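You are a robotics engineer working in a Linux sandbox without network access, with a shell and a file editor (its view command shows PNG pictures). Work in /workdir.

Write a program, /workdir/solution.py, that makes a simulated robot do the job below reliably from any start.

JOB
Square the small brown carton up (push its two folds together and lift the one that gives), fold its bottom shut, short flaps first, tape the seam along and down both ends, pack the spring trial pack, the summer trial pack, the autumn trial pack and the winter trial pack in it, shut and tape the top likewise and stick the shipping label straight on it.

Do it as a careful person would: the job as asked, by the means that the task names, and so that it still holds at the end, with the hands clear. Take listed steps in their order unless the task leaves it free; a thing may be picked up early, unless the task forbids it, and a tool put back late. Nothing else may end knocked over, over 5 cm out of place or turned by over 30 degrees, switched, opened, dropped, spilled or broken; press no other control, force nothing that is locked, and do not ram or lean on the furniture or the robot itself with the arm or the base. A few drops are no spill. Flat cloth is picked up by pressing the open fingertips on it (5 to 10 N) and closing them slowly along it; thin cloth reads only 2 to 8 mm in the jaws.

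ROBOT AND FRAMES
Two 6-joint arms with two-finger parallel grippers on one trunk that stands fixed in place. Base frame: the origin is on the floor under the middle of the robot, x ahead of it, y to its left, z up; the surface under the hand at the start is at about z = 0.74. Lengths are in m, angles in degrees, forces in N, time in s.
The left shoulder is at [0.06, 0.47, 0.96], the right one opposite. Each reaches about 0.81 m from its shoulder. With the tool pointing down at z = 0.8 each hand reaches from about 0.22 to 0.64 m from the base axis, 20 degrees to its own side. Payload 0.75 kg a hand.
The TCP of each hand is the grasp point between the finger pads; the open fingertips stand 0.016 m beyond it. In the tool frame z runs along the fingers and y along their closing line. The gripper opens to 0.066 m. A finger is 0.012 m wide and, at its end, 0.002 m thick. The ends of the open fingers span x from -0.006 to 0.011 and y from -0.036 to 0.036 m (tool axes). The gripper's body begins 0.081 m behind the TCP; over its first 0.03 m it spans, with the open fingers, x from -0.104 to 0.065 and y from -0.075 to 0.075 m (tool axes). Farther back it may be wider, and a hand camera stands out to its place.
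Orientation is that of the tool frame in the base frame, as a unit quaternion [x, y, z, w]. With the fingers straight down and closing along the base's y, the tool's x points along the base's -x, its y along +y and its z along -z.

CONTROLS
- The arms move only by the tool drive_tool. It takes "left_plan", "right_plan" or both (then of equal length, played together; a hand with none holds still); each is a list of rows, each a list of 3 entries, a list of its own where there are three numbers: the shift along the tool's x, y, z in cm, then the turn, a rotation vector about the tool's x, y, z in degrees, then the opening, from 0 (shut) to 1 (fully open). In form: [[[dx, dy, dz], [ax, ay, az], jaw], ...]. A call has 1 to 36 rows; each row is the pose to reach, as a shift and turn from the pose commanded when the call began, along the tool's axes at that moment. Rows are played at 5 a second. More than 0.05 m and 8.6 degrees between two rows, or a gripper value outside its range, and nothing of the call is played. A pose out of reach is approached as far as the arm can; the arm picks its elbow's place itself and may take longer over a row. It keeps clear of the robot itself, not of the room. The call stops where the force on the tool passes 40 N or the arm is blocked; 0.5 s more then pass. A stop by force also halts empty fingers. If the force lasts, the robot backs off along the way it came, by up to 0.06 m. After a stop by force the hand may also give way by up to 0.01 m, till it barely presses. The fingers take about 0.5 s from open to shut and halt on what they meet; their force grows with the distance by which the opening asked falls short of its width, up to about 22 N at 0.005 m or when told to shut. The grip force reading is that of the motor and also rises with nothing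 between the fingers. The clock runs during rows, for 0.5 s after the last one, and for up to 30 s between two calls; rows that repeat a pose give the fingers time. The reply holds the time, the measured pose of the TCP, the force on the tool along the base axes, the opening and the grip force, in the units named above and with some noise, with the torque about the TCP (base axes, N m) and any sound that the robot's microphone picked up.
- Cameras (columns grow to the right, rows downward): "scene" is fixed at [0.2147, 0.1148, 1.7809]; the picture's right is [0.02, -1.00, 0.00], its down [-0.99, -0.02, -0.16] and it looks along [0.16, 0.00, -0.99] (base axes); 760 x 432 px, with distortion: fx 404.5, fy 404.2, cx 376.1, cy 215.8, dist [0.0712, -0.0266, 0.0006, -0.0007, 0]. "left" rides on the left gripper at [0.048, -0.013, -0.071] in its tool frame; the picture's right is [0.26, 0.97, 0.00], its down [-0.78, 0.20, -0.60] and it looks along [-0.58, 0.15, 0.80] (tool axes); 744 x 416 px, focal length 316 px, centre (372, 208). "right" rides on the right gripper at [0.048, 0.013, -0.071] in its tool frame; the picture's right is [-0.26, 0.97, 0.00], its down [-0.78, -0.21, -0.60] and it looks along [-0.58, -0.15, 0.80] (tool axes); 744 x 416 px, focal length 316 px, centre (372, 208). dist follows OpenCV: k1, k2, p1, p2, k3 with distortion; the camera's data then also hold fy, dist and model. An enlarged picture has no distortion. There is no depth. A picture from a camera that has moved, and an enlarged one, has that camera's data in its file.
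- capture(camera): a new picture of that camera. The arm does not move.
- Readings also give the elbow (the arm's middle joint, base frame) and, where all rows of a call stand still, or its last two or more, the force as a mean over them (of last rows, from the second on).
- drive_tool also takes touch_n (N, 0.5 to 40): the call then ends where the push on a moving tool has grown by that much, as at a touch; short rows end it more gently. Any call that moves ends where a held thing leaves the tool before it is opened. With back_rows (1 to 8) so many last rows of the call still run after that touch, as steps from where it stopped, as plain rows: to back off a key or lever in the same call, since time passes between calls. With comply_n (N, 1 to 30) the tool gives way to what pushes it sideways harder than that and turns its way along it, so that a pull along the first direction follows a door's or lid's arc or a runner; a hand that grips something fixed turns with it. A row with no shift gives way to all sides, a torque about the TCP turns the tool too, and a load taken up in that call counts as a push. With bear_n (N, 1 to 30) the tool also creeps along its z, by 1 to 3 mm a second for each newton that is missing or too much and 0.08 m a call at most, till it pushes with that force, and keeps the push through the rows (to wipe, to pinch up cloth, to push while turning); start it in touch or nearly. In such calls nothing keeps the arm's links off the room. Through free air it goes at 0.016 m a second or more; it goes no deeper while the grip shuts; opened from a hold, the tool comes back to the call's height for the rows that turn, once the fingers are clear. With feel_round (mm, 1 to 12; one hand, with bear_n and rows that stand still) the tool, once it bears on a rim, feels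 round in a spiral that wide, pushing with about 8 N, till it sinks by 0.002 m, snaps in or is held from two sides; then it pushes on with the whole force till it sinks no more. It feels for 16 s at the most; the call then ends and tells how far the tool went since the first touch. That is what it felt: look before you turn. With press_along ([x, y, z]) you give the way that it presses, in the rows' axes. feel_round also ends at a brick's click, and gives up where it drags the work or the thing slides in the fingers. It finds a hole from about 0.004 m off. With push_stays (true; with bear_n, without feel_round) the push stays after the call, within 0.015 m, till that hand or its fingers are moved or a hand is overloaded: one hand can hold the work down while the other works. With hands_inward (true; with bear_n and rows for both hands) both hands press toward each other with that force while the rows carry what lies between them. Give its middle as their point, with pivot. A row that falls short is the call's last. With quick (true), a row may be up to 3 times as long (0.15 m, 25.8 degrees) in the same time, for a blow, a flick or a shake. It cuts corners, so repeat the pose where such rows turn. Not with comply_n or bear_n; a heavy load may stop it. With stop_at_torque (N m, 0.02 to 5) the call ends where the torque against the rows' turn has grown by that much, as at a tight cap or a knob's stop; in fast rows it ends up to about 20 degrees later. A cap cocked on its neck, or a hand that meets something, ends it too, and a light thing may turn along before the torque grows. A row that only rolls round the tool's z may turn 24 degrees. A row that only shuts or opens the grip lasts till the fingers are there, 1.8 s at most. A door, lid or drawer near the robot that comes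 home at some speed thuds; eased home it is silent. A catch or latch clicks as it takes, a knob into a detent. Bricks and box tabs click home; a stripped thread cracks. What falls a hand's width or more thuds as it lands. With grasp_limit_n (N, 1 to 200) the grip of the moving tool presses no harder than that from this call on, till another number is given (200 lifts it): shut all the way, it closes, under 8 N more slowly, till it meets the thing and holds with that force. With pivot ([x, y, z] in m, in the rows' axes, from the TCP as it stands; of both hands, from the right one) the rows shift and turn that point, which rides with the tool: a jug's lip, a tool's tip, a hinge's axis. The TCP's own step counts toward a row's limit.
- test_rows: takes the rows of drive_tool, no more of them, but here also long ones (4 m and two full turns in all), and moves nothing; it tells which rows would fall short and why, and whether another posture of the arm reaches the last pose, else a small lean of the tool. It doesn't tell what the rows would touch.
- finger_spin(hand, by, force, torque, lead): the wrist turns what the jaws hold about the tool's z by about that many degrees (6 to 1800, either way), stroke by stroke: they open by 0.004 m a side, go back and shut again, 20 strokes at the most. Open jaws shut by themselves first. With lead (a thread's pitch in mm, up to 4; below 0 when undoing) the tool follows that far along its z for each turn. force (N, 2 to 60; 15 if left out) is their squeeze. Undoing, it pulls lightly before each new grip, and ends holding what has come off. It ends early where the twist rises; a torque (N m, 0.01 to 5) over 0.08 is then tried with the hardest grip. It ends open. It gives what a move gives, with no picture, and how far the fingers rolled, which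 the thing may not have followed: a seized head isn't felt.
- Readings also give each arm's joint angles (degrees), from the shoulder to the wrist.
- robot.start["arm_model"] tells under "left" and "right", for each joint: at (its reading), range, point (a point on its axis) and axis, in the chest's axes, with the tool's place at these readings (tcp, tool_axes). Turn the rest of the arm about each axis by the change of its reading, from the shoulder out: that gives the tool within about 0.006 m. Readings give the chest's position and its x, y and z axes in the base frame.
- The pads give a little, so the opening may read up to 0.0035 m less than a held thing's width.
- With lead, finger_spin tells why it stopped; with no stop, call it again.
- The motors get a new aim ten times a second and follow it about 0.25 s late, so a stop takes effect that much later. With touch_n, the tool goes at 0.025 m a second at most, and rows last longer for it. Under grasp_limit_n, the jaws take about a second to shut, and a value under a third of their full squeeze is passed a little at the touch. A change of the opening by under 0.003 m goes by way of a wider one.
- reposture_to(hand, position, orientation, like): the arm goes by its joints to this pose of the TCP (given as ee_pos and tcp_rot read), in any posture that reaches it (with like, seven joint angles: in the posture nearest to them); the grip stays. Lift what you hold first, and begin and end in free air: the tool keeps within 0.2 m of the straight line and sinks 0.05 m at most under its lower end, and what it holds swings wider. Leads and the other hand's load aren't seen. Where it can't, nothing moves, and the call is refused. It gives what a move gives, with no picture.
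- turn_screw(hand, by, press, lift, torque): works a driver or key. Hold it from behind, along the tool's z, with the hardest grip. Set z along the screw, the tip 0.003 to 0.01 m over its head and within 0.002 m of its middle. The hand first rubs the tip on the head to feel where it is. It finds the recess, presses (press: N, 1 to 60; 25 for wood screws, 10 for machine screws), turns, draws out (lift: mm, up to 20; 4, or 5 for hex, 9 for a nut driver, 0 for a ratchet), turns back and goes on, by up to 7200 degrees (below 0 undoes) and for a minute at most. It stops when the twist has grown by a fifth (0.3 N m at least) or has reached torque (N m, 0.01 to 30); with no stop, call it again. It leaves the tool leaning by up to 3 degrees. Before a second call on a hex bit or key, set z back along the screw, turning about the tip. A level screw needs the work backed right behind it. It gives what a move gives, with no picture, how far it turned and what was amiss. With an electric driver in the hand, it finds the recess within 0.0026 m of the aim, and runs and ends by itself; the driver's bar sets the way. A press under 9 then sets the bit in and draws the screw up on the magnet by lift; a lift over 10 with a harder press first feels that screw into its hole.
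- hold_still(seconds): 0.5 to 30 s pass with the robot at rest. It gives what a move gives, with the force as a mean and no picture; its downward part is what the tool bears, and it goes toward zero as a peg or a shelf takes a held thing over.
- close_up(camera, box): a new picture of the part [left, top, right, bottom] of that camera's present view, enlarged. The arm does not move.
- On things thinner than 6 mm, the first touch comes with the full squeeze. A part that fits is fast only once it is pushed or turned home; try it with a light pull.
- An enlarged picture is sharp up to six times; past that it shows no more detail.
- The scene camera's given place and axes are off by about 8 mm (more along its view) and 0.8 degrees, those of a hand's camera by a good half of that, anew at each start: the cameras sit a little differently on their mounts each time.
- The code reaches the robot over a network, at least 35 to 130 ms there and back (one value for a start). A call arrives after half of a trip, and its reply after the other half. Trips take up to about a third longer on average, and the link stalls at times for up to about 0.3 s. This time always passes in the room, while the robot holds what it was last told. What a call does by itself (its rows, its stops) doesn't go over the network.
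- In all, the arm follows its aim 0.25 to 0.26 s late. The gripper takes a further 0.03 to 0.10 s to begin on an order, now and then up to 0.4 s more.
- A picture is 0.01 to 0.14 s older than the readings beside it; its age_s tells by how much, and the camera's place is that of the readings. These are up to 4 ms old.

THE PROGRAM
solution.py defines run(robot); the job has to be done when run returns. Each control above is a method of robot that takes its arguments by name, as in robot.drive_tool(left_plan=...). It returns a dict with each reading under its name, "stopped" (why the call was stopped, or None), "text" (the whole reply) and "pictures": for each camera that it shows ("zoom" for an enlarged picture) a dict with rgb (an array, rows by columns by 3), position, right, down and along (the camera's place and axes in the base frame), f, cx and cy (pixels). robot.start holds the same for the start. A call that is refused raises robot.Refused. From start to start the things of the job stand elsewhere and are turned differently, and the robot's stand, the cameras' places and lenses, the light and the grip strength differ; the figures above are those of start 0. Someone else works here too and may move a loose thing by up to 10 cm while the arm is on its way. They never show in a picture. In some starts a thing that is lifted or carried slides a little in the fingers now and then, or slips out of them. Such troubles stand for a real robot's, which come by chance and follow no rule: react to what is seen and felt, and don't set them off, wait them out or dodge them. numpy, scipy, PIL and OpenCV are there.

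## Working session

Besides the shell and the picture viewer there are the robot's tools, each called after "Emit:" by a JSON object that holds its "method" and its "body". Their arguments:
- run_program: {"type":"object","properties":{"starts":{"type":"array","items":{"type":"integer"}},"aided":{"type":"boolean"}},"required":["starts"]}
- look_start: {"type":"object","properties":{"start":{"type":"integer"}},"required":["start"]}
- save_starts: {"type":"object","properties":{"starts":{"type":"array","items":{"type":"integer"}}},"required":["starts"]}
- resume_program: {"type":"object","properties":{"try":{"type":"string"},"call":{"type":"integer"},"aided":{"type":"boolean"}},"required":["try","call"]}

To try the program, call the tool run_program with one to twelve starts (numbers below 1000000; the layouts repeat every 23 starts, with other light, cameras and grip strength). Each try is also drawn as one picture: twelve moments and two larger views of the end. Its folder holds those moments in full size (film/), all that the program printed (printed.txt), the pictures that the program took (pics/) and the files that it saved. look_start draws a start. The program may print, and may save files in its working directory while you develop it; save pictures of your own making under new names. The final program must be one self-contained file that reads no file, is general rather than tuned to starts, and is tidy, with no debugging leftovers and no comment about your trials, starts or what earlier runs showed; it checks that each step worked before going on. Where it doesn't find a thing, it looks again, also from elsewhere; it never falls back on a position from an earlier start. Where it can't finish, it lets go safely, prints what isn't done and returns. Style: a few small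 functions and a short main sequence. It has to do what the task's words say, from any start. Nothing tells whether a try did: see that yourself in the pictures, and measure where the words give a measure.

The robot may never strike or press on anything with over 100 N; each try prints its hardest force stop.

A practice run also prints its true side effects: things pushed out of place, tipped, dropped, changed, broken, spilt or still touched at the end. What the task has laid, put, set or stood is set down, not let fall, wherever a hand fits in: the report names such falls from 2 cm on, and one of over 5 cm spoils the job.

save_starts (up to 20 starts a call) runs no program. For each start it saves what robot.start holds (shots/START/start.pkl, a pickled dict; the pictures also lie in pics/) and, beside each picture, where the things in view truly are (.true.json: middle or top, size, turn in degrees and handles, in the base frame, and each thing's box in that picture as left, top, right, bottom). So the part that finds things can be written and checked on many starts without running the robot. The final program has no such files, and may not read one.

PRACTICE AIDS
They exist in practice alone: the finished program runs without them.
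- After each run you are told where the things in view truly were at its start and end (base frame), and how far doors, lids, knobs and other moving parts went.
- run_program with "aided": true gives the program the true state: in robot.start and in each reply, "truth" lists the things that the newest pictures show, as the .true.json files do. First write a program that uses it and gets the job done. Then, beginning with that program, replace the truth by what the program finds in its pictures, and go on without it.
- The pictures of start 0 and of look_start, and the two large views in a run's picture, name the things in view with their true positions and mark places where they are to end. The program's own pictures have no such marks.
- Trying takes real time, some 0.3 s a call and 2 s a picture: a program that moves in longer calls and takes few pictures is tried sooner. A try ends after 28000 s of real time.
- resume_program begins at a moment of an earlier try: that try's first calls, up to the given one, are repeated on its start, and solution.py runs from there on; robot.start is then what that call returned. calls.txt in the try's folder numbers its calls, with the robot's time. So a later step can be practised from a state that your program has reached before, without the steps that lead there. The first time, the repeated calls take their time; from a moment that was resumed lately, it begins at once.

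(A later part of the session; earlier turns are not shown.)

Emit:
{"method": "run_program", "body": {"starts": [1,4,8,10,13,16,21,24], "aided": true}}

```text
start 1: the program ran to its end; ended at 84 s after 52 calls; force stops 0; side effects: none; picture: runs/087_start1/film.png
truly, at the start (base frame, m): small brown carton middle [0.471, -0.083, 0.742], turned -66.0 degrees; spring trial pack middle [0.389, 0.313, 0.76], turned -138.0 degrees; small brown carton inside top [0.43, -0.101, 0.818], turned -66.0 degrees; summer trial pack middle [0.411, 0.158, 0.76], turned 133.0 degrees; autumn trial pack middle [0.486, 0.291, 0.76], turned -173.0 degrees; winter trial pack middle [0.525, 0.174, 0.76], turned -89.0 degrees; shipping label middle [0.652, 0.165, 0.815], turned -118.0 degrees; small brown carton left bottom flap middle [0.379, -0.085, 0.748], turned to 0.0 degrees (shut 90.0, open 0.0); small brown carton front bottom flap middle [0.389, -0.119, 0.742], turned to 0.0 degrees (shut 90.0, open 0.0); small brown carton left wall middle [0.456, -0.051, 0.748], turned to 2.0 degrees (shut 90.0, open 0.0); small brown carton left top flap middle [0.534, -0.017, 0.748], turned to 0.0 degrees (shut 90.0, open 0.0); small brown carton back bottom flap middle [0.449, -0.256, 0.751], turned to 0.0 degrees (shut 90.0, open 0.0); small brown carton front top flap middle [0.552, -0.047, 0.742], turned to 0.0 degrees (shut 90.0, open 0.0); small brown carton back wall middle [0.531, -0.22, 0.751], turned to 178.0 degrees (shut 90.0, open 0.0); label feeder middle [0.675, 0.153, 0.777], turned -118.0 degrees; small brown carton back top flap middle [0.612, -0.184, 0.751], turned to 0.0 degrees (shut 90.0, open 0.0)
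truly, at the end (base frame, m): small brown carton middle [0.471, -0.083, 0.742], turned -66.0 degrees; spring trial pack middle [0.389, 0.313, 0.76], turned -138.0 degrees; small brown carton inside top [0.43, -0.101, 0.818], turned -66.0 degrees; summer trial pack middle [0.411, 0.158, 0.76], turned 133.0 degrees; autumn trial pack middle [0.486, 0.291, 0.76], turned -173.0 degrees; winter trial pack middle [0.525, 0.174, 0.76], turned -89.0 degrees; shipping label middle [0.652, 0.165, 0.815], turned -118.0 degrees; small brown carton back bottom flap middle [0.449, -0.256, 0.751], turned to 0.0 degrees (shut 90.0, open 0.0); small brown carton right bottom flap middle [0.467, -0.287, 0.744], turned to -0.0 degrees (shut 90.0, open 0.0); small brown carton back wall middle [0.531, -0.22, 0.751], turned to 178.0 degrees (shut 90.0, open 0.0); red tape gun middle [0.598, -0.488, 0.769], turned 23.0 degrees; small brown carton front bottom flap middle [0.389, -0.119, 0.742], turned to 0.0 degrees (shut 90.0, open 0.0)
truly, parts that move: small brown carton left bottom flap turns from 90 (shut) to 0 (open) degrees: 0 at the start, 0 to 0 on the way, 0 at the end; small brown carton front bottom flap turns from 90 (shut) to 0 (open) degrees: 0 at the start, 0 to 0 on the way, 0 at the end; small brown carton left wall turns from 90 (shut) to 0 (open) degrees: 2 at the start, 2 to 2 on the way, 2 at the end; small brown carton left top flap turns from 90 (shut) to 0 (open) degrees: 0 at the start, 0 to 0 on the way, 0 at the end; small brown carton back bottom flap turns from 90 (shut) to 0 (open) degrees: 0 at the start, 0 to 0 on the way, 0 at the end; small brown carton front top flap turns from 90 (shut) to 0 (open) degrees: 0 at the start, 0 to 0 on the way, 0 at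 the end; small brown carton back wall turns from 90 (shut) to 0 (open) degrees: 178 at the start, 178 to 178 on the way, 178 at the end; small brown carton back top flap turns from 90 (shut) to 0 (open) degrees: 0 at the start, 0 to 0 on the way, 0 at the end
get bearings: a pose is out of reach

start 4: the program crashed; ended at 37 s after 10 calls; force stops 0; side effects: none; picture: runs/087_start4/film.png
truly, at the start (base frame, m): small brown carton middle [0.45, -0.101, 0.742], turned -91.0 degrees; spring trial pack middle [0.393, 0.392, 0.76], turned 35.0 degrees; small brown carton inside top [0.406, -0.1, 0.818], turned -91.0 degrees; summer trial pack middle [0.362, 0.263, 0.76], turned -177.0 degrees; autumn trial pack middle [0.472, 0.203, 0.76], turned 2.0 degrees; winter trial pack middle [0.36, 0.132, 0.76], turned -140.0 degrees; shipping label middle [0.604, 0.239, 0.815], turned -70.0 degrees; small brown carton left bottom flap middle [0.366, -0.064, 0.748], turned to 0.0 degrees (shut 90.0, open 0.0); small brown carton front bottom flap middle [0.361, -0.099, 0.742], turned to 0.0 degrees (shut 90.0, open 0.0); small brown carton left wall middle [0.451, -0.066, 0.748], turned to 2.0 degrees (shut 90.0, open 0.0); small brown carton left top flap middle [0.536, -0.067, 0.748], turned to 0.0 degrees (shut 90.0, open 0.0); small brown carton front top flap middle [0.539, -0.102, 0.742], turned to 0.0 degrees (shut 90.0, open 0.0); small brown carton back bottom flap middle [0.359, -0.249, 0.751], turned to 0.0 degrees (shut 90.0, open 0.0); small brown carton back wall middle [0.448, -0.251, 0.751], turned to 178.0 degrees (shut 90.0, open 0.0); small brown carton right bottom flap middle [0.362, -0.284, 0.744], turned to -0.0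 degrees (shut 90.0, open 0.0); small brown carton right wall middle [0.447, -0.286, 0.744], turned to 2.0 degrees (shut 90.0, open 0.0)
truly, at the end (base frame, m): small brown carton middle [0.45, -0.101, 0.742], turned -91.0 degrees; spring trial pack middle [0.393, 0.392, 0.76], turned 35.0 degrees; small brown carton inside top [0.406, -0.1, 0.818], turned -91.0 degrees; summer trial pack middle [0.362, 0.263, 0.76], turned -177.0 degrees; autumn trial pack middle [0.472, 0.203, 0.76], turned 2.0 degrees; winter trial pack middle [0.36, 0.132, 0.76], turned -140.0 degrees; shipping label middle [0.604, 0.239, 0.815], turned -70.0 degrees; label feeder middle [0.629, 0.248, 0.777], turned -70.0 degrees; red tape gun middle [0.492, -0.437, 0.769], turned -13.0 degrees
truly, parts that move: small brown carton left bottom flap turns from 90 (shut) to 0 (open) degrees: 0 at the start, 0 to 0 on the way, 0 at the end; small brown carton front bottom flap turns from 90 (shut) to 0 (open) degrees: 0 at the start, 0 to 0 on the way, 0 at the end; small brown carton left wall turns from 90 (shut) to 0 (open) degrees: 2 at the start, 2 to 2 on the way, 2 at the end; small brown carton left top flap turns from 90 (shut) to 0 (open) degrees: 0 at the start, 0 to 0 on the way, 0 at the end; small brown carton front top flap turns from 90 (shut) to 0 (open) degrees: 0 at the start, 0 to 0 on the way, 0 at the end; small brown carton back bottom flap turns from 90 (shut) to 0 (open) degrees: 0 at the start, 0 to 0 on the way, 0 at the end; small brown carton back wall turns from 90 (shut) to 0 (open) degrees: 178 at the start, 178 to 178 on the way, 178 at the end; small brown carton right bottom flap turns from 90 (shut) to 0 (open) degrees: -0 at the start, -0 to -0 on the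 way, -0 at the end
06, in job
    try: persist(g,eye,step,*a,tries=tries)
         ~~~~~~~^^^^^^^^^^^^^^^^^^^^^^^^^^^
  File "solution.py", line 896, in persist
    return step(rig, eye, *arguments)
  File "solution.py", line 917, in get_bearings
    eye.calibrate()
    ~~~~~~~~~~~~~^^
  File "solution.py", line 638, in calibrate
    seen, x = self.sightings("left") + self.sightings("right"), np.zeros(18)
              ~~~~~~~~~~~~~~^^^^^^^^
  File "solution.py", line 619, in sightings
    view = self.view(T[:3, 3], 0.07)
  File "solution.py", line 555, in view
    view = View(self.rig.look("scene", box), self.error, self.tints.get("scene"))
  File "solution.py", line 392, in __init__
    self.tint = tint or self.table_colour()
                        ~~~~~~~~~~~~~~~~~^^
  File "solution.py", line 414, in table_colour
    blue = (np.linalg.norm(chroma - [-0.15, 0.11], axis=2) < 0.13) & (light > 0.5 * np.percentile(light[light > 0], 75))
                                                                                    ~~~~~~~~~~~~~^^^^^^^^^^^^^^^^^^^^^^
    return _quantile_unchecked(
        a, q, axis, out, overwrite_input, method, keepdims, weights)
    return _ureduce(a,
                    func=_quantile_ureduce_func,
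    ...<5 lines>...
                    overwrite_input=overwrite_input,
                    method=method)
    r = func(a, **kwargs)
    result = _quantile(arr,
                       quantiles=q,
    ...<2 lines>...
                       out=out,
                       weights=wgt)
    slices_having_nans = np.isnan(arr[-1, ...])
                                  ~~~^^^^^^^^^
IndexError: index -1 is out of bounds for axis 0 with size 0

start 8: the program crashed; ended at 414 s after 294 calls; force stops 0; side effects: none; picture: runs/087_start8/film.png
truly, at the start (base frame, m): spring trial pack middle [0.454, 0.326, 0.76], turned 140.0 degrees; small brown carton inside top [0.362, -0.111, 0.818], turned -81.0 degrees; summer trial pack middle [0.339, 0.374, 0.76], turned -25.0 degrees; autumn trial pack middle [0.433, 0.16, 0.76], turned 52.0 degrees; winter trial pack middle [0.583, 0.166, 0.76], turned 120.0 degrees; shipping label middle [0.575, 0.329, 0.815], turned -117.0 degrees; small brown carton left bottom flap middle [0.316, -0.083, 0.748], turned to 0.0 degrees (shut 90.0, open 0.0); label feeder middle [0.599, 0.317, 0.777], turned -117.0 degrees; small brown carton front bottom flap middle [0.318, -0.118, 0.742], turned to 0.0 degrees (shut 90.0, open 0.0); small brown carton left wall middle [0.4, -0.069, 0.748], turned to 2.0 degrees (shut 90.0, open 0.0); small brown carton left top flap middle [0.484, -0.055, 0.748], turned to 0.0 degrees (shut 90.0, open 0.0); small brown carton back bottom flap middle [0.342, -0.266, 0.751], turned to 0.0 degrees (shut 90.0, open 0.0); small brown carton front top flap middle [0.493, -0.089, 0.742], turned to 0.0 degrees (shut 90.0, open 0.0); small brown carton back wall middle [0.43, -0.252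, 0.751], turned to 178.0 degrees (shut 90.0, open 0.0); small brown carton back top flap middle [0.518, -0.237, 0.751], turned to 0.0 degrees (shut 90.0, open 0.0)
truly, at the end (base frame, m): small brown carton middle [0.406, -0.104, 0.742], turned -81.0 degrees; spring trial pack middle [0.454, 0.326, 0.76], turned 140.0 degrees; small brown carton inside top [0.362, -0.111, 0.818], turned -81.0 degrees; summer trial pack middle [0.339, 0.374, 0.76], turned -25.0 degrees; autumn trial pack middle [0.433, 0.16, 0.76], turned 52.0 degrees; winter trial pack middle [0.583, 0.166, 0.76], turned 120.0 degrees; shipping label middle [0.575, 0.329, 0.815], turned -117.0 degrees; small brown carton back bottom flap middle [0.342, -0.266, 0.751], turned to 0.0 degrees (shut 90.0, open 0.0); small brown carton back wall middle [0.43, -0.252, 0.751], turned to 178.0 degrees (shut 90.0, open 0.0); small brown carton back top flap middle [0.518, -0.237, 0.751], turned to 0.0 degrees (shut 90.0, open 0.0); red tape gun middle [0.602, -0.421, 0.769], turned -4.0 degrees; small brown carton front bottom flap middle [0.318, -0.118, 0.742], turned to 0.0 degrees (shut 90.0, open 0.0); small brown carton left bottom flap middle [0.316, -0.083, 0.748], turned to 0.0 degrees (shut 90.0, open 0.0); label feeder middle [0.599, 0.317, 0.777], turned -117.0 degrees
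truly, parts that move: small brown carton left bottom flap turns from 90 (shut) to 0 (open) degrees: 0 at the start, 0 to 0 on the way, 0 at the end; small brown carton front bottom flap turns from 90 (shut) to 0 (open) degrees: 0 at the start, 0 to 0 on the way, 0 at the end; small brown carton left wall turns from 90 (shut) to 0 (open) degrees: 2 at the start, 2 to 2 on the way, 2 at the end; small brown carton left top flap turns from 90 (shut) to 0 (open) degrees: 0 at the start, 0 to 0 on the way, 0 at the end; small brown carton back bottom flap turns from 90 (shut) to 0 (open) degrees: 0 at the start, 0 to 0 on the way, 0 at the end; small brown carton front top flap turns from 90 (shut) to 0 (open) degrees: 0 at the start, 0 to 0 on the way, 0 at the end; small brown carton back wall turns from 90 (shut) to 0 (open) degrees: 178 at the start, 178 to 178 on the way, 178 at the end; small brown carton back top flap turns from 90 (shut) to 0 (open) degrees: 0 at the start, 0 to 0 on the way, 0 at the end
^^^^^^^^^^^^^^^^^^^^^^^^^^^^^
  File "solution.py", line 328, in resume
    return self.move(**{**others, **rest}, **options)
           ~~~~~~~~~^^^^^^^^^^^^^^^^^^^^^^^^^^^^^^^^^
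  File "solution.py", line 284, in move
    return all(self.play({s: r[k:k + size] for s, r in rows.items()}, options) for k in range(0, total, size))
  File "solution.py", line 284, in <genexpr>
    return all(self.play({s: r[k:k + size] for s, r in rows.items()}, options) for k in range(0, total, size))
               ~~~~~~~~~^^^^^^^^^^^^^^^^^^^^^^^^^^^^^^^^^^^^^^^^^^^^^^^^^^^^^^
  File "solution.py", line 321, in play
    return short[0, 0] >= len(plans[s + "_plan"]) or self.resume(rows, int(short[0, 0]), {}, options)
                                                     ~~~~~~~~~~~^^^^^^^^^^^^^^^^^^^^^^^^^^^^^^^^^^^^^
  File "solution.py", line 328, in resume
    return self.move(**{**others, **rest}, **options)
           ~~~~~~~~~^^^^^^^^^^^^^^^^^^^^^^^^^^^^^^^^^
  File "solution.py", line 284, in move
    return all(self.play({s: r[k:k + size] for s, r in rows.items()}, options) for k in range(0, total, size))
  File "solution.py", line 284, in <genexpr>
    return all(self.play({s: r[k:k + size] for s, r in rows.items()}, options) for k in range(0, total, size))
               ~~~~~~~~~^^^^^^^^^^^^^^^^^^^^^^^^^^^^^^^^^^^^^^^^^^^^^^^^^^^^^^
  File "solution.py", line 307, in play
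    self.last = self.robot.drive_tool(**plans, **options)
                ~~~~~~~~~~~~~~~~~~~~~^^^^^^^^^^^^^^^^^^^^
  File "solution.py", line 1653, in call
    if s.g is not None and s.n: snap(s.g,str(s.n))
                                ~~~~^^^^^^^^^^^^^^
  File "solution.py", line 1678, in snap
    d['last']={k:v for k,v in d['last'].items() if k!='pictures'}; d['aim']=g.aim
                                                                            ^^^^^
  File "solution.py", line 234, in aim
    return {s: self.true(s, T) for s, T in self.sent.items()}
               ~~~~~~~~~^^^^^^
  File "solution.py", line 237, in true
    return biased(side, T, self.bias[side], self.angles(side))
  File "solution.py", line 174, in biased
    q = joints(side, T, near)
  File "solution.py", line 137, in joints
    w = T[:3, 3] - HAND * T[:3, 2] - shoulder(side)
                                     ~~~~~~~~^^^^^^
  File "solution.py", line 123, in shoulder
    return np.array([0.06, -0.47 * mirror(side), 0.96])
                                   ~~~~~~^^^^^^
RecursionError: maximum recursion depth exceeded

start 10: the program crashed; ended at 22 s after 6 calls; force stops 0; side effects: none; picture: runs/087_start10/film.png
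truly, at the start (base frame, m): spring trial pack middle [0.246, 0.255, 0.76], turned -58.0 degrees; small brown carton inside top [0.272, -0.116, 0.818], turned -56.0 degrees; summer trial pack middle [0.389, 0.41, 0.76], turned -66.0 degrees; autumn trial pack middle [0.405, 0.235, 0.76], turned -62.0 degrees; winter trial pack middle [0.312, 0.11, 0.76], turned -147.0 degrees; shipping label middle [0.526, 0.193, 0.815], turned -108.0 degrees; small brown carton left wall middle [0.289, -0.062, 0.748], turned to 2.0 degrees (shut 90.0, open 0.0); small brown carton left top flap middle [0.36, -0.015, 0.748], turned to 0.0 degrees (shut 90.0, open 0.0); small brown carton front top flap middle [0.383, -0.042, 0.742], turned to 0.0 degrees (shut 90.0, open 0.0); small brown carton left bottom flap middle [0.218, -0.109, 0.748], turned to 0.0 degrees (shut 90.0, open 0.0); small brown carton front bottom flap middle [0.235, -0.14, 0.742], turned to 0.0 degrees (shut 90.0, open 0.0); small brown carton back wall middle [0.392, -0.216, 0.751], turned to 178.0 degrees (shut 90.0, open 0.0); small brown carton back top flap middle [0.466, -0.167, 0.751], turned to 0.0 degrees (shut 90.0, open 0.0); label feeder middle [0.551, 0.185, 0.777], turned -108.0 degrees; small brown carton back bottom flap middle [0.318, -0.265, 0.751], turned to 0.0 degrees (shut 90.0, open 0.0); small brown carton right wall middle [0.411, -0.245, 0.744], turned to 2.0 degrees (shut 90.0, open 0.0)
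truly, at the end (base frame, m): spring trial pack middle [0.246, 0.255, 0.76], turned -58.0 degrees; small brown carton inside top [0.272, -0.116, 0.818], turned -56.0 degrees; summer trial pack middle [0.389, 0.41, 0.76], turned -66.0 degrees; autumn trial pack middle [0.405, 0.235, 0.76], turned -62.0 degrees; winter trial pack middle [0.312, 0.11, 0.76], turned -147.0 degrees; shipping label middle [0.526, 0.193, 0.815], turned -108.0 degrees; label feeder middle [0.551, 0.185, 0.777], turned -108.0 degrees; small brown carton left top flap middle [0.36, -0.015, 0.748], turned to 0.0 degrees (shut 90.0, open 0.0); small brown carton front top flap middle [0.383, -0.042, 0.742], turned to 0.0 degrees (shut 90.0, open 0.0); small brown carton left wall middle [0.289, -0.062, 0.748], turned to 2.0 degrees (shut 90.0, open 0.0)
truly, parts that move: small brown carton left wall turns from 90 (shut) to 0 (open) degrees: 2 at the start, 2 to 2 on the way, 2 at the end; small brown carton left top flap turns from 90 (shut) to 0 (open) degrees: 0 at the start, 0 to 0 on the way, 0 at the end; small brown carton front top flap turns from 90 (shut) to 0 (open) degrees: 0 at the start, 0 to 0 on the way, 0 at the end; small brown carton left bottom flap turns from 90 (shut) to 0 (open) degrees: 0 at the start, 0 to 0 on the way, 0 at the end; small brown carton front bottom flap turns from 90 (shut) to 0 (open) degrees: 0 at the start, 0 to 0 on the way, 0 at the end; small brown carton back wall turns from 90 (shut) to 0 (open) degrees: 178 at the start, 178 to 178 on the way, 178 at the end; small brown carton back top flap turns from 90 (shut) to 0 (open) degrees: 0 at the start, 0 to 0 on the way, 0 at the end; small brown carton back bottom flap turns from 90 (shut) to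 0 (open) degrees: 0 at the start, 0 to 0 on the way, 0 at the end
06, in job
    try: persist(g,eye,step,*a,tries=tries)
         ~~~~~~~^^^^^^^^^^^^^^^^^^^^^^^^^^^
  File "solution.py", line 896, in persist
    return step(rig, eye, *arguments)
  File "solution.py", line 917, in get_bearings
    eye.calibrate()
    ~~~~~~~~~~~~~^^
  File "solution.py", line 638, in calibrate
    seen, x = self.sightings("left") + self.sightings("right"), np.zeros(18)
              ~~~~~~~~~~~~~~^^^^^^^^
  File "solution.py", line 619, in sightings
    view = self.view(T[:3, 3], 0.07)
  File "solution.py", line 555, in view
    view = View(self.rig.look("scene", box), self.error, self.tints.get("scene"))
  File "solution.py", line 392, in __init__
    self.tint = tint or self.table_colour()
                        ~~~~~~~~~~~~~~~~~^^
  File "solution.py", line 414, in table_colour
    blue = (np.linalg.norm(chroma - [-0.15, 0.11], axis=2) < 0.13) & (light > 0.5 * np.percentile(light[light > 0], 75))
                                                                                    ~~~~~~~~~~~~~^^^^^^^^^^^^^^^^^^^^^^
    return _quantile_unchecked(
        a, q, axis, out, overwrite_input, method, keepdims, weights)
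    return _ureduce(a,
                    func=_quantile_ureduce_func,
    ...<5 lines>...
                    overwrite_input=overwrite_input,
                    method=method)
    r = func(a, **kwargs)
    result = _quantile(arr,
                       quantiles=q,
    ...<2 lines>...
                       out=out,
                       weights=wgt)
    slices_having_nans = np.isnan(arr[-1, ...])
                                  ~~~^^^^^^^^^
IndexError: index -1 is out of bounds for axis 0 with size 0

start 13: the program crashed; ended at 364 s after 260 calls; force stops 0; side effects: none; picture: runs/087_start13/film.png
truly, at the start (base frame, m): spring trial pack middle [0.492, 0.397, 0.76], turned -111.0 degrees; small brown carton inside top [0.477, -0.011, 0.818], turned 170.0 degrees; summer trial pack middle [0.332, 0.201, 0.76], turned -103.0 degrees; autumn trial pack middle [0.311, 0.329, 0.76], turned 144.0 degrees; winter trial pack middle [0.474, 0.22, 0.76], turned -144.0 degrees; shipping label middle [0.613, 0.222, 0.815], turned -72.0 degrees; small brown carton back wall middle [0.321, -0.028, 0.751], turned to 178.0 degrees (shut 90.0, open 0.0); small brown carton back top flap middle [0.306, -0.116, 0.751], turned to 0.0 degrees (shut 90.0, open 0.0); small brown carton back bottom flap middle [0.337, 0.059, 0.751], turned to 0.0 degrees (shut 90.0, open 0.0); small brown carton front top flap middle [0.454, -0.142, 0.742], turned to 0.0 degrees (shut 90.0, open 0.0); small brown carton left wall middle [0.504, -0.061, 0.748], turned to 2.0 degrees (shut 90.0, open 0.0); small brown carton left top flap middle [0.489, -0.144, 0.748], turned to 0.0 degrees (shut 90.0, open 0.0); small brown carton front bottom flap middle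 [0.484, 0.033, 0.742], turned to 0.0 degrees (shut 90.0, open 0.0); small brown carton left bottom flap middle [0.518, 0.023, 0.748], turned to 0.0 degrees (shut 90.0, open 0.0); label feeder middle [0.637, 0.23, 0.777], turned -72.0 degrees
truly, at the end (base frame, m): spring trial pack middle [0.492, 0.397, 0.76], turned -111.0 degrees; small brown carton inside top [0.477, -0.011, 0.818], turned 170.0 degrees; summer trial pack middle [0.332, 0.201, 0.76], turned -103.0 degrees; autumn trial pack middle [0.311, 0.329, 0.76], turned 144.0 degrees; winter trial pack middle [0.474, 0.22, 0.76], turned -144.0 degrees; shipping label middle [0.613, 0.222, 0.815], turned -72.0 degrees; red tape gun middle [0.482, -0.491, 0.769], turned 12.0 degrees; small brown carton back top flap middle [0.306, -0.116, 0.751], turned to 0.0 degrees (shut 90.0, open 0.0); label feeder middle [0.637, 0.23, 0.777], turned -72.0 degrees; small brown carton back bottom flap middle [0.337, 0.059, 0.751], turned to 0.0 degrees (shut 90.0, open 0.0)
truly, parts that move: small brown carton back wall turns from 90 (shut) to 0 (open) degrees: 178 at the start, 178 to 178 on the way, 178 at the end; small brown carton back top flap turns from 90 (shut) to 0 (open) degrees: 0 at the start, 0 to 0 on the way, 0 at the end; small brown carton back bottom flap turns from 90 (shut) to 0 (open) degrees: 0 at the start, 0 to 0 on the way, 0 at the end; small brown carton front top flap turns from 90 (shut) to 0 (open) degrees: 0 at the start, 0 to 0 on the way, 0 at the end; small brown carton left wall turns from 90 (shut) to 0 (open) degrees: 2 at the start, 2 to 2 on the way, 2 at the end; small brown carton left top flap turns from 90 (shut) to 0 (open) degrees: 0 at the start, 0 to 0 on the way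, 0 at the end; small brown carton front bottom flap turns from 90 (shut) to 0 (open) degrees: 0 at the start, 0 to 0 on the way, 0 at the end; small brown carton left bottom flap turns from 90 (shut) to 0 (open) degrees: 0 at the start, 0 to 0 on the way, 0 at the end
^^^^^^^^^^^^^^^^
  File "solution.py", line 321, in play
    return short[0, 0] >= len(plans[s + "_plan"]) or self.resume(rows, int(short[0, 0]), {}, options)
                                                     ~~~~~~~~~~~^^^^^^^^^^^^^^^^^^^^^^^^^^^^^^^^^^^^^
  File "solution.py", line 328, in resume
    return self.move(**{**others, **rest}, **options)
           ~~~~~~~~~^^^^^^^^^^^^^^^^^^^^^^^^^^^^^^^^^
  File "solution.py", line 284, in move
    return all(self.play({s: r[k:k + size] for s, r in rows.items()}, options) for k in range(0, total, size))
  File "solution.py", line 284, in <genexpr>
    return all(self.play({s: r[k:k + size] for s, r in rows.items()}, options) for k in range(0, total, size))
               ~~~~~~~~~^^^^^^^^^^^^^^^^^^^^^^^^^^^^^^^^^^^^^^^^^^^^^^^^^^^^^^
  File "solution.py", line 321, in play
    return short[0, 0] >= len(plans[s + "_plan"]) or self.resume(rows, int(short[0, 0]), {}, options)
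                                                     ~~~~~~~~~~~^^^^^^^^^^^^^^^^^^^^^^^^^^^^^^^^^^^^^
  File "solution.py", line 328, in resume
    return self.move(**{**others, **rest}, **options)
           ~~~~~~~~~^^^^^^^^^^^^^^^^^^^^^^^^^^^^^^^^^
  File "solution.py", line 284, in move
    return all(self.play({s: r[k:k + size] for s, r in rows.items()}, options) for k in range(0, total, size))
  File "solution.py", line 284, in <genexpr>
    return all(self.play({s: r[k:k + size] for s, r in rows.items()}, options) for k in range(0, total, size))
               ~~~~~~~~~^^^^^^^^^^^^^^^^^^^^^^^^^^^^^^^^^^^^^^^^^^^^^^^^^^^^^^
  File "solution.py", line 307, in play
    self.last = self.robot.drive_tool(**plans, **options)
                ~~~~~~~~~~~~~~~~~~~~~^^^^^^^^^^^^^^^^^^^^
  File "solution.py", line 1653, in call
    if s.g is not None and s.n: snap(s.g,str(s.n))
                                ~~~~^^^^^^^^^^^^^^
  File "solution.py", line 1678, in snap
    d['last']={k:v for k,v in d['last'].items() if k!='pictures'}; d['aim']=g.aim
                                                                            ^^^^^
  File "solution.py", line 234, in aim
    return {s: self.true(s, T) for s, T in self.sent.items()}
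               ~~~~~~~~~^^^^^^
  File "solution.py", line 237, in true
    return biased(side, T, self.bias[side], self.angles(side))
  File "solution.py", line 174, in biased
    q = joints(side, T, near)
  File "solution.py", line 136, in joints
    s = mirror(side)
RecursionError: maximum recursion depth exceeded

start 16: the program crashed; ended at 359 s after 256 calls; force stops 0; side effects: none; picture: runs/087_start16/film.png
truly, at the start (base frame, m): spring trial pack middle [0.298, 0.165, 0.76], turned -164.0 degrees; small brown carton inside top [0.317, -0.099, 0.818], turned -94.0 degrees; summer trial pack middle [0.489, 0.309, 0.76], turned -56.0 degrees; autumn trial pack middle [0.506, 0.165, 0.76], turned 118.0 degrees; winter trial pack middle [0.321, 0.291, 0.76], turned 90.0 degrees; shipping label middle [0.615, 0.195, 0.815], turned -99.0 degrees; small brown carton left wall middle [0.364, -0.067, 0.748], turned to 2.0 degrees (shut 90.0, open 0.0); small brown carton left bottom flap middle [0.279, -0.062, 0.748], turned to 0.0 degrees (shut 90.0, open 0.0); small brown carton front bottom flap middle [0.273, -0.096, 0.742], turned to 0.0 degrees (shut 90.0, open 0.0); small brown carton left top flap middle [0.449, -0.073, 0.748], turned to 0.0 degrees (shut 90.0, open 0.0); small brown carton front top flap middle [0.45, -0.108, 0.742], turned to 0.0 degrees (shut 90.0, open 0.0); small brown carton back wall middle [0.352, -0.252, 0.751], turned to 178.0 degrees (shut 90.0, open 0.0); small brown carton back bottom flap middle [0.263, -0.246, 0.751], turned to 0.0 degrees (shut 90.0, open 0.0); small brown carton back top flap middle [0.44, -0.258, 0.751], turned to 0.0 degrees (shut 90.0, open 0.0); label feeder middle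 [0.641, 0.191, 0.777], turned -99.0 degrees; leaflet middle [0.729, -0.133, 0.873], turned -80.0 degrees
truly, at the end (base frame, m): spring trial pack middle [0.298, 0.165, 0.76], turned -164.0 degrees; small brown carton inside top [0.317, -0.099, 0.818], turned -94.0 degrees; summer trial pack middle [0.489, 0.309, 0.76], turned -56.0 degrees; autumn trial pack middle [0.506, 0.165, 0.76], turned 118.0 degrees; winter trial pack middle [0.321, 0.291, 0.76], turned 90.0 degrees; shipping label middle [0.615, 0.195, 0.815], turned -99.0 degrees; small brown carton right wall middle [0.35, -0.287, 0.744], turned to 2.0 degrees (shut 90.0, open 0.0); small brown carton back bottom flap middle [0.263, -0.246, 0.751], turned to 0.0 degrees (shut 90.0, open 0.0); small brown carton back wall middle [0.352, -0.252, 0.751], turned to 178.0 degrees (shut 90.0, open 0.0); red tape gun middle [0.447, -0.517, 0.769], turned 9.0 degrees; small brown carton right top flap middle [0.434, -0.292, 0.744], turned to -0.0 degrees (shut 90.0, open 0.0); small brown carton back top flap middle [0.44, -0.258, 0.751], turned to 0.0 degrees (shut 90.0, open 0.0)
truly, parts that move: small brown carton left wall turns from 90 (shut) to 0 (open) degrees: 2 at the start, 2 to 2 on the way, 2 at the end; small brown carton left bottom flap turns from 90 (shut) to 0 (open) degrees: 0 at the start, 0 to 0 on the way, 0 at the end; small brown carton front bottom flap turns from 90 (shut) to 0 (open) degrees: 0 at the start, 0 to 0 on the way, 0 at the end; small brown carton left top flap turns from 90 (shut) to 0 (open) degrees: 0 at the start, 0 to 0 on the way, 0 at the end; small brown carton front top flap turns from 90 (shut) to 0 (open) degrees: 0 at the start, 0 to 0 on the way, 0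 at the end; small brown carton back wall turns from 90 (shut) to 0 (open) degrees: 178 at the start, 178 to 178 on the way, 178 at the end; small brown carton back bottom flap turns from 90 (shut) to 0 (open) degrees: 0 at the start, 0 to 0 on the way, 0 at the end; small brown carton back top flap turns from 90 (shut) to 0 (open) degrees: 0 at the start, 0 to 0 on the way, 0 at the end
^^^^^^^^^^^^^^^^
  File "solution.py", line 321, in play
    return short[0, 0] >= len(plans[s + "_plan"]) or self.resume(rows, int(short[0, 0]), {}, options)
                                                     ~~~~~~~~~~~^^^^^^^^^^^^^^^^^^^^^^^^^^^^^^^^^^^^^
  File "solution.py", line 328, in resume
    return self.move(**{**others, **rest}, **options)
           ~~~~~~~~~^^^^^^^^^^^^^^^^^^^^^^^^^^^^^^^^^
  File "solution.py", line 284, in move
    return all(self.play({s: r[k:k + size] for s, r in rows.items()}, options) for k in range(0, total, size))
  File "solution.py", line 284, in <genexpr>
    return all(self.play({s: r[k:k + size] for s, r in rows.items()}, options) for k in range(0, total, size))
               ~~~~~~~~~^^^^^^^^^^^^^^^^^^^^^^^^^^^^^^^^^^^^^^^^^^^^^^^^^^^^^^
  File "solution.py", line 321, in play
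    return short[0, 0] >= len(plans[s + "_plan"]) or self.resume(rows, int(short[0, 0]), {}, options)
                                                     ~~~~~~~~~~~^^^^^^^^^^^^^^^^^^^^^^^^^^^^^^^^^^^^^
  File "solution.py", line 328, in resume
    return self.move(**{**others, **rest}, **options)
           ~~~~~~~~~^^^^^^^^^^^^^^^^^^^^^^^^^^^^^^^^^
  File "solution.py", line 284, in move
    return all(self.play({s: r[k:k + size] for s, r in rows.items()}, options) for k in range(0, total, size))
  File "solution.py", line 284, in <genexpr>
    return all(self.play({s: r[k:k + size] for s, r in rows.items()}, options) for k in range(0, total, size))
               ~~~~~~~~~^^^^^^^^^^^^^^^^^^^^^^^^^^^^^^^^^^^^^^^^^^^^^^^^^^^^^^
  File "solution.py", line 307, in play
    self.last = self.robot.drive_tool(**plans, **options)
                ~~~~~~~~~~~~~~~~~~~~~^^^^^^^^^^^^^^^^^^^^
  File "solution.py", line 1653, in call
    if s.g is not None and s.n: snap(s.g,str(s.n))
                                ~~~~^^^^^^^^^^^^^^
  File "solution.py", line 1678, in snap
    d['last']={k:v for k,v in d['last'].items() if k!='pictures'}; d['aim']=g.aim
                                                                            ^^^^^
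  File "solution.py", line 234, in aim
    return {s: self.true(s, T) for s, T in self.sent.items()}
               ~~~~~~~~~^^^^^^
  File "solution.py", line 237, in true
    return biased(side, T, self.bias[side], self.angles(side))
  File "solution.py", line 174, in biased
    q = joints(side, T, near)
  File "solution.py", line 136, in joints
    s = mirror(side)
RecursionError: maximum recursion depth exceeded

start 21: the program crashed; ended at 360 s after 258 calls; force stops 0; side effects: none; picture: runs/087_start21/film.png
truly, at the start (base frame, m): spring trial pack middle [0.394, 0.375, 0.76], turned 46.0 degrees; small brown carton inside top [0.368, -0.083, 0.818], turned -82.0 degrees; summer trial pack middle [0.333, 0.224, 0.76], turned -175.0 degrees; autumn trial pack middle [0.417, 0.261, 0.76], turned 5.0 degrees; winter trial pack middle [0.439, 0.14, 0.76], turned -23.0 degrees; shipping label middle [0.543, 0.276, 0.815], turned -90.0 degrees; small brown carton left bottom flap middle [0.323, -0.054, 0.748], turned to 0.0 degrees (shut 90.0, open 0.0); small brown carton left wall middle [0.407, -0.043, 0.748], turned to 2.0 degrees (shut 90.0, open 0.0); small brown carton front bottom flap middle [0.324, -0.089, 0.742], turned to 0.0 degrees (shut 90.0, open 0.0); label feeder middle [0.569, 0.276, 0.777], turned -90.0 degrees; small brown carton left top flap middle [0.491, -0.031, 0.748], turned to 0.0 degrees (shut 90.0, open 0.0); small brown carton front top flap middle [0.5, -0.065, 0.742], turned to 0.0 degrees (shut 90.0, open 0.0); small brown carton back bottom flap middle [0.344, -0.238, 0.751], turned to 0.0 degrees (shut 90.0, open 0.0); small brown carton back wall middle [0.432, -0.226, 0.751], turned to 178.0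 degrees (shut 90.0, open 0.0); small brown carton back top flap middle [0.52, -0.214, 0.751], turned to 0.0 degrees (shut 90.0, open 0.0)
truly, at the end (base frame, m): spring trial pack middle [0.394, 0.375, 0.76], turned 46.0 degrees; small brown carton inside top [0.368, -0.083, 0.818], turned -82.0 degrees; summer trial pack middle [0.333, 0.224, 0.76], turned -175.0 degrees; autumn trial pack middle [0.417, 0.261, 0.76], turned 5.0 degrees; winter trial pack middle [0.439, 0.14, 0.76], turned -23.0 degrees; shipping label middle [0.543, 0.276, 0.815], turned -90.0 degrees; red tape gun middle [0.45, -0.438, 0.769], turned 9.0 degrees; small brown carton right bottom flap middle [0.353, -0.272, 0.744], turned to -0.0 degrees (shut 90.0, open 0.0); small brown carton back bottom flap middle [0.344, -0.238, 0.751], turned to 0.0 degrees (shut 90.0, open 0.0); label feeder middle [0.569, 0.276, 0.777], turned -90.0 degrees; small brown carton back wall middle [0.432, -0.226, 0.751], turned to 178.0 degrees (shut 90.0, open 0.0)
truly, parts that move: small brown carton left bottom flap turns from 90 (shut) to 0 (open) degrees: 0 at the start, 0 to 0 on the way, 0 at the end; small brown carton left wall turns from 90 (shut) to 0 (open) degrees: 2 at the start, 2 to 2 on the way, 2 at the end; small brown carton front bottom flap turns from 90 (shut) to 0 (open) degrees: 0 at the start, 0 to 0 on the way, 0 at the end; small brown carton left top flap turns from 90 (shut) to 0 (open) degrees: 0 at the start, 0 to 0 on the way, 0 at the end; small brown carton front top flap turns from 90 (shut) to 0 (open) degrees: 0 at the start, 0 to 0 on the way, 0 at the end; small brown carton back bottom flap turns from 90 (shut) to 0 (open) degrees: 0 at the start, 0 to 0 on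 the way, 0 at the end; small brown carton back wall turns from 90 (shut) to 0 (open) degrees: 178 at the start, 178 to 178 on the way, 178 at the end; small brown carton back top flap turns from 90 (shut) to 0 (open) degrees: 0 at the start, 0 to 0 on the way, 0 at the end
^^^^^^^^^^^^^^^^
  File "solution.py", line 321, in play
    return short[0, 0] >= len(plans[s + "_plan"]) or self.resume(rows, int(short[0, 0]), {}, options)
                                                     ~~~~~~~~~~~^^^^^^^^^^^^^^^^^^^^^^^^^^^^^^^^^^^^^
  File "solution.py", line 328, in resume
    return self.move(**{**others, **rest}, **options)
           ~~~~~~~~~^^^^^^^^^^^^^^^^^^^^^^^^^^^^^^^^^
  File "solution.py", line 284, in move
    return all(self.play({s: r[k:k + size] for s, r in rows.items()}, options) for k in range(0, total, size))
  File "solution.py", line 284, in <genexpr>
    return all(self.play({s: r[k:k + size] for s, r in rows.items()}, options) for k in range(0, total, size))
               ~~~~~~~~~^^^^^^^^^^^^^^^^^^^^^^^^^^^^^^^^^^^^^^^^^^^^^^^^^^^^^^
  File "solution.py", line 321, in play
    return short[0, 0] >= len(plans[s + "_plan"]) or self.resume(rows, int(short[0, 0]), {}, options)
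                                                     ~~~~~~~~~~~^^^^^^^^^^^^^^^^^^^^^^^^^^^^^^^^^^^^^
  File "solution.py", line 328, in resume
    return self.move(**{**others, **rest}, **options)
           ~~~~~~~~~^^^^^^^^^^^^^^^^^^^^^^^^^^^^^^^^^
  File "solution.py", line 284, in move
    return all(self.play({s: r[k:k + size] for s, r in rows.items()}, options) for k in range(0, total, size))
  File "solution.py", line 284, in <genexpr>
    return all(self.play({s: r[k:k + size] for s, r in rows.items()}, options) for k in range(0, total, size))
               ~~~~~~~~~^^^^^^^^^^^^^^^^^^^^^^^^^^^^^^^^^^^^^^^^^^^^^^^^^^^^^^
  File "solution.py", line 307, in play
    self.last = self.robot.drive_tool(**plans, **options)
                ~~~~~~~~~~~~~~~~~~~~~^^^^^^^^^^^^^^^^^^^^
  File "solution.py", line 1653, in call
    if s.g is not None and s.n: snap(s.g,str(s.n))
                                ~~~~^^^^^^^^^^^^^^
  File "solution.py", line 1678, in snap
    d['last']={k:v for k,v in d['last'].items() if k!='pictures'}; d['aim']=g.aim
                                                                            ^^^^^
  File "solution.py", line 234, in aim
    return {s: self.true(s, T) for s, T in self.sent.items()}
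               ~~~~~~~~~^^^^^^
  File "solution.py", line 237, in true
    return biased(side, T, self.bias[side], self.angles(side))
  File "solution.py", line 174, in biased
    q = joints(side, T, near)
  File "solution.py", line 136, in joints
    s = mirror(side)
RecursionError: maximum recursion depth exceeded

start 24: the program crashed; ended at 15 s after 6 calls; force stops 0; side effects: none; picture: runs/087_start24/film.png
truly, at the start (base frame, m): small brown carton middle [0.471, -0.083, 0.742], turned -66.0 degrees; spring trial pack middle [0.389, 0.313, 0.76], turned -138.0 degrees; small brown carton inside top [0.43, -0.101, 0.818], turned -66.0 degrees; summer trial pack middle [0.411, 0.158, 0.76], turned 133.0 degrees; autumn trial pack middle [0.486, 0.291, 0.76], turned -173.0 degrees; winter trial pack middle [0.525, 0.174, 0.76], turned -89.0 degrees; shipping label middle [0.652, 0.165, 0.815], turned -118.0 degrees; small brown carton left bottom flap middle [0.379, -0.085, 0.748], turned to 0.0 degrees (shut 90.0, open 0.0); small brown carton front bottom flap middle [0.389, -0.119, 0.742], turned to 0.0 degrees (shut 90.0, open 0.0); small brown carton left wall middle [0.456, -0.051, 0.748], turned to 2.0 degrees (shut 90.0, open 0.0); small brown carton back bottom flap middle [0.449, -0.256, 0.751], turned to 0.0 degrees (shut 90.0, open 0.0); small brown carton left top flap middle [0.534, -0.017, 0.748], turned to 0.0 degrees (shut 90.0, open 0.0); small brown carton front top flap middle [0.552, -0.047, 0.742], turned to 0.0 degrees (shut 90.0, open 0.0); small brown carton back wall middle [0.531, -0.22, 0.751], turned to 178.0 degrees (shut 90.0, open 0.0); small brown carton right bottom flap middle [0.467, -0.287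, 0.744], turned to -0.0 degrees (shut 90.0, open 0.0); small brown carton right wall middle [0.545, -0.253, 0.744], turned to 2.0 degrees (shut 90.0, open 0.0)
truly, at the end (base frame, m): spring trial pack middle [0.389, 0.313, 0.76], turned -138.0 degrees; small brown carton inside top [0.43, -0.101, 0.818], turned -66.0 degrees; summer trial pack middle [0.411, 0.158, 0.76], turned 133.0 degrees; autumn trial pack middle [0.486, 0.291, 0.76], turned -173.0 degrees; winter trial pack middle [0.525, 0.174, 0.76], turned -89.0 degrees; shipping label middle [0.652, 0.165, 0.815], turned -118.0 degrees; small brown carton right bottom flap middle [0.467, -0.287, 0.744], turned to -0.0 degrees (shut 90.0, open 0.0); small brown carton back bottom flap middle [0.449, -0.256, 0.751], turned to 0.0 degrees (shut 90.0, open 0.0); red tape gun middle [0.598, -0.488, 0.769], turned 23.0 degrees
truly, parts that move: small brown carton left bottom flap turns from 90 (shut) to 0 (open) degrees: 0 at the start, 0 to 0 on the way, 0 at the end; small brown carton front bottom flap turns from 90 (shut) to 0 (open) degrees: 0 at the start, 0 to 0 on the way, 0 at the end; small brown carton left wall turns from 90 (shut) to 0 (open) degrees: 2 at the start, 2 to 2 on the way, 2 at the end; small brown carton back bottom flap turns from 90 (shut) to 0 (open) degrees: 0 at the start, 0 to 0 on the way, 0 at the end; small brown carton left top flap turns from 90 (shut) to 0 (open) degrees: 0 at the start, 0 to 0 on the way, 0 at the end; small brown carton front top flap turns from 90 (shut) to 0 (open) degrees: 0 at the start, 0 to 0 on the way, 0 at the end; small brown carton back wall turns from 90 (shut) to 0 (open) degrees: 178 at the start, 178 to 178 on the way, 178 at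 the end; small brown carton right bottom flap turns from 90 (shut) to 0 (open) degrees: -0 at the start, -0 to -0 on the way, -0 at the end
06, in job
    try: persist(g,eye,step,*a,tries=tries)
         ~~~~~~~^^^^^^^^^^^^^^^^^^^^^^^^^^^
  File "solution.py", line 896, in persist
    return step(rig, eye, *arguments)
  File "solution.py", line 917, in get_bearings
    eye.calibrate()
    ~~~~~~~~~~~~~^^
  File "solution.py", line 638, in calibrate
    seen, x = self.sightings("left") + self.sightings("right"), np.zeros(18)
              ~~~~~~~~~~~~~~^^^^^^^^
  File "solution.py", line 619, in sightings
    view = self.view(T[:3, 3], 0.07)
  File "solution.py", line 555, in view
    view = View(self.rig.look("scene", box), self.error, self.tints.get("scene"))
  File "solution.py", line 392, in __init__
    self.tint = tint or self.table_colour()
                        ~~~~~~~~~~~~~~~~~^^
  File "solution.py", line 414, in table_colour
    blue = (np.linalg.norm(chroma - [-0.15, 0.11], axis=2) < 0.13) & (light > 0.5 * np.percentile(light[light > 0], 75))
                                                                                    ~~~~~~~~~~~~~^^^^^^^^^^^^^^^^^^^^^^
    return _quantile_unchecked(
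        a, q, axis, out, overwrite_input, method, keepdims, weights)
    return _ureduce(a,
                    func=_quantile_ureduce_func,
    ...<5 lines>...
                    overwrite_input=overwrite_input,
                    method=method)
    r = func(a, **kwargs)
    result = _quantile(arr,
                       quantiles=q,
    ...<2 lines>...
                       out=out,
                       weights=wgt)
    slices_having_nans = np.isnan(arr[-1, ...])
                                  ~~~^^^^^^^^^
IndexError: index -1 is out of bounds for axis 0 with size 0
```

```bash
cd /workdir; for k in 1 8 13 16 21; do echo "--- $k"; uniq -f3 runs/087_start$k/log.txt | cut -c1-230 | head -12; done
```

```text
--- 1
== 0 getting the bearings call 1 t 0.0
  #11 drive_tool:  | left hand out of reach, approached as far as the arm can: row 23 (row 23: the arm would meet the robot's body; short by 0.011 m and 4.0 degrees)
  #12 drive_tool:  | left hand out of reach, approached as far as the arm can: row 1 (row 1: the arm would meet the robot's body; short by 0.011 m and 5.0 degrees)
  #16 drive_tool:  | left hand out of reach, approached as far as the arm can: row 1 (row 1: the arm would meet the robot's body; short by 0.012 m and 5.0 degrees)
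PRINT get bearings: a pose is out of reach
  #18 drive_tool:  | left hand out of reach, approached as far as the arm can: row 1 (row 1: the arm would meet the robot's body; short by 0.01 m and 0.0 degrees)
  #19 drive_tool:  | left hand out of reach, approached as far as the arm can: row 1 (row 1: the arm would meet the robot's body; short by 0.02 m and 0.0 degrees)
  #20 drive_tool:  | left hand out of reach, approached as far as the arm can: row 1 (row 1: the arm would meet the robot's body; short by 0.012 m and 0.0 degrees)
  #21 drive_tool:  | left hand out of reach, approached as far as the arm can: row 3 (row 3: the arm would meet the robot's body; short by 0.005 m and 9.0 degrees)
GAVE UP getting the bearings a pose is out of reach
  tube #23 0.472 -0.081 -66 a0 true a2 err (1 2 0.0) m0.97 1.6s
  trim left [-0.0152 -0.0097 -2.012 ] 0.9798108339309692
--- 8
== 0 getting the bearings call 1 t 0.0
  #36 drive_tool:  | right hand out of reach, approached as far as the arm can: row 23 (row 23: the arm would meet the robot's body; short by 0.005 m and 2.0 degrees)
  #37 drive_tool:  | right hand out of reach, approached as far as the arm can: row 1 (row 1: the arm would meet the robot's body; short by 0.013 m and 7.0 degrees)
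PRINT get bearings: a pose is out of reach
  #39 drive_tool:  | right hand out of reach, approached as far as the arm can: row 1 (row 1: the arm would meet the robot's body; short by 0.009 m and 0.0 degrees)
  #40 drive_tool:  | right hand out of reach, approached as far as the arm can: row 1 (row 1: the arm would meet the robot's body; short by 0.019 m and 0.0 degrees)
  #41 drive_tool:  | right hand out of reach, approached as far as the arm can: row 1 (row 1: the arm would meet the robot's body; short by 0.01 m and 0.0 degrees)
  #42 drive_tool:  | right hand out of reach, approached as far as the arm can: row 1 (row 1: the arm would meet the robot's body; short by 0.022 m and 0.0 degrees)
  #43 drive_tool:  | right hand out of reach, approached as far as the arm can: row 1 (row 1: the arm would meet the robot's body; short by 0.005 m and 7.0 degrees)
GAVE UP getting the bearings a pose is out of reach
  tube #45 0.391 -0.113 -81 a0 true a2 err (-15 -9 -0.1) m0.97 1.7s
  trim left [0.0008 0.0108 3.3487] 0.9733597040176392
--- 13
== 0 getting the bearings call 1 t 0.0
  #10 drive_tool:  | left hand out of reach, approached as far as the arm can: row 24 (row 24: the arm would meet the robot's body; short by 0.012 m and 5.0 degrees)
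PRINT get bearings: a pose is out of reach
  #12 drive_tool:  | left hand out of reach, approached as far as the arm can: row 1 (row 1: the arm would meet the robot's body; short by 0.009 m and 0.0 degrees)
  #13 drive_tool:  | left hand out of reach, approached as far as the arm can: row 1 (row 1: the arm would meet the robot's body; short by 0.02 m and 0.0 degrees)
  #14 drive_tool:  | left hand out of reach, approached as far as the arm can: row 1 (row 1: the arm would meet the robot's body; short by 0.011 m and 0.0 degrees)
  #15 drive_tool:  | left hand out of reach, approached as far as the arm can: row 1 (row 1: the arm would meet the robot's body; short by 0.022 m and 0.0 degrees)
  #16 drive_tool:  | left hand out of reach, approached as far as the arm can: row 1 (row 1: the arm would meet the robot's body; short by 0.004 m and 6.0 degrees)
  #24 drive_tool:  | left hand out of reach, approached as far as the arm can: row 1 (row 1: the arm would meet the robot's body; short by 0.005 m and 6.0 degrees)
  #25 drive_tool:  | left hand out of reach, approached as far as the arm can: row 1 (row 1: the arm would meet the robot's body; short by 0.004 m and 6.0 degrees)
  #43 drive_tool:  | left hand out of reach, approached as far as the arm can: row 1 (row 1: the arm would meet the robot's body; short by 0.003 m and 6.0 degrees)
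  #44 drive_tool:  | left hand out of reach, approached as far as the arm can: row 1 (row 1: the arm would meet the robot's body; short by 0.004 m and 6.0 degrees)
--- 16
== 0 getting the bearings call 1 t 0.0
  #6 drive_tool:  | left hand out of reach, approached as far as the arm can: row 24 (row 24: the arm would meet the robot's body; short by 0.012 m and 6.0 degrees)
PRINT get bearings: a pose is out of reach
  #8 drive_tool:  | left hand out of reach, approached as far as the arm can: row 1 (row 1: the arm would meet the robot's body; short by 0.009 m and 0.0 degrees)
  #9 drive_tool:  | left hand out of reach, approached as far as the arm can: row 1 (row 1: the arm would meet the robot's body; short by 0.02 m and 0.0 degrees)
  #10 drive_tool:  | left hand out of reach, approached as far as the arm can: row 1 (row 1: the arm would meet the robot's body; short by 0.011 m and 0.0 degrees)
  #11 drive_tool:  | left hand out of reach, approached as far as the arm can: row 1 (row 1: the arm would meet the robot's body; short by 0.022 m and 0.0 degrees)
  #12 drive_tool:  | left hand out of reach, approached as far as the arm can: row 1 (row 1: the arm would meet the robot's body; short by 0.004 m and 6.0 degrees)
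  #26 drive_tool:  | left hand out of reach, approached as far as the arm can: row 1 (row 1: the arm would meet the robot's body; short by 0.003 m and 6.0 degrees)
  #27 drive_tool:  | left hand out of reach, approached as far as the arm can: row 1 (row 1: the arm would meet the robot's body; short by 0.004 m and 6.0 degrees)
  #28 drive_tool:  | left hand out of reach, approached as far as the arm can: row 1 (row 1: the arm would meet the robot's body; short by 0.003 m and 6.0 degrees)
  #30 drive_tool:  | left hand out of reach, approached as far as the arm can: row 1 (row 1: the arm would meet the robot's body; short by 0.004 m and 6.0 degrees)
--- 21
== 0 getting the bearings call 1 t 0.0
  #8 drive_tool:  | left hand out of reach, approached as far as the arm can: row 24 (row 24: the arm would meet the robot's body; short by 0.012 m and 5.0 degrees)
PRINT get bearings: a pose is out of reach
  #10 drive_tool:  | left hand out of reach, approached as far as the arm can: row 1 (row 1: the arm would meet the robot's body; short by 0.009 m and 0.0 degrees)
  #11 drive_tool:  | left hand out of reach, approached as far as the arm can: row 1 (row 1: the arm would meet the robot's body; short by 0.019 m and 0.0 degrees)
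  #12 drive_tool:  | left hand out of reach, approached as far as the arm can: row 1 (row 1: the arm would meet the robot's body; short by 0.01 m and 0.0 degrees)
  #13 drive_tool:  | left hand out of reach, approached as far as the arm can: row 1 (row 1: the arm would meet the robot's body; short by 0.022 m and 0.0 degrees)
  #14 drive_tool:  | left hand out of reach, approached as far as the arm can: row 1 (row 1: the arm would meet the robot's body; short by 0.003 m and 4.0 degrees)
  #15 drive_tool:  | left hand out of reach, approached as far as the arm can: row 1 (row 1: the arm would meet the robot's body; short by 0.003 m and 6.0 degrees)
  #25 drive_tool:  | left hand out of reach, approached as far as the arm can: row 1 (row 1: the arm would meet the robot's body; short by 0.002 m and 6.0 degrees)
  #26 drive_tool:  | left hand out of reach, approached as far as the arm can: row 1 (row 1: the arm would meet the robot's body; short by 0.003 m and 6.0 degrees)
  #32 drive_tool:  | left hand out of reach, approached as far as the arm can: row 1 (row 1: the arm would meet the robot's body; short by 0.002 m and 6.0 degrees)
```

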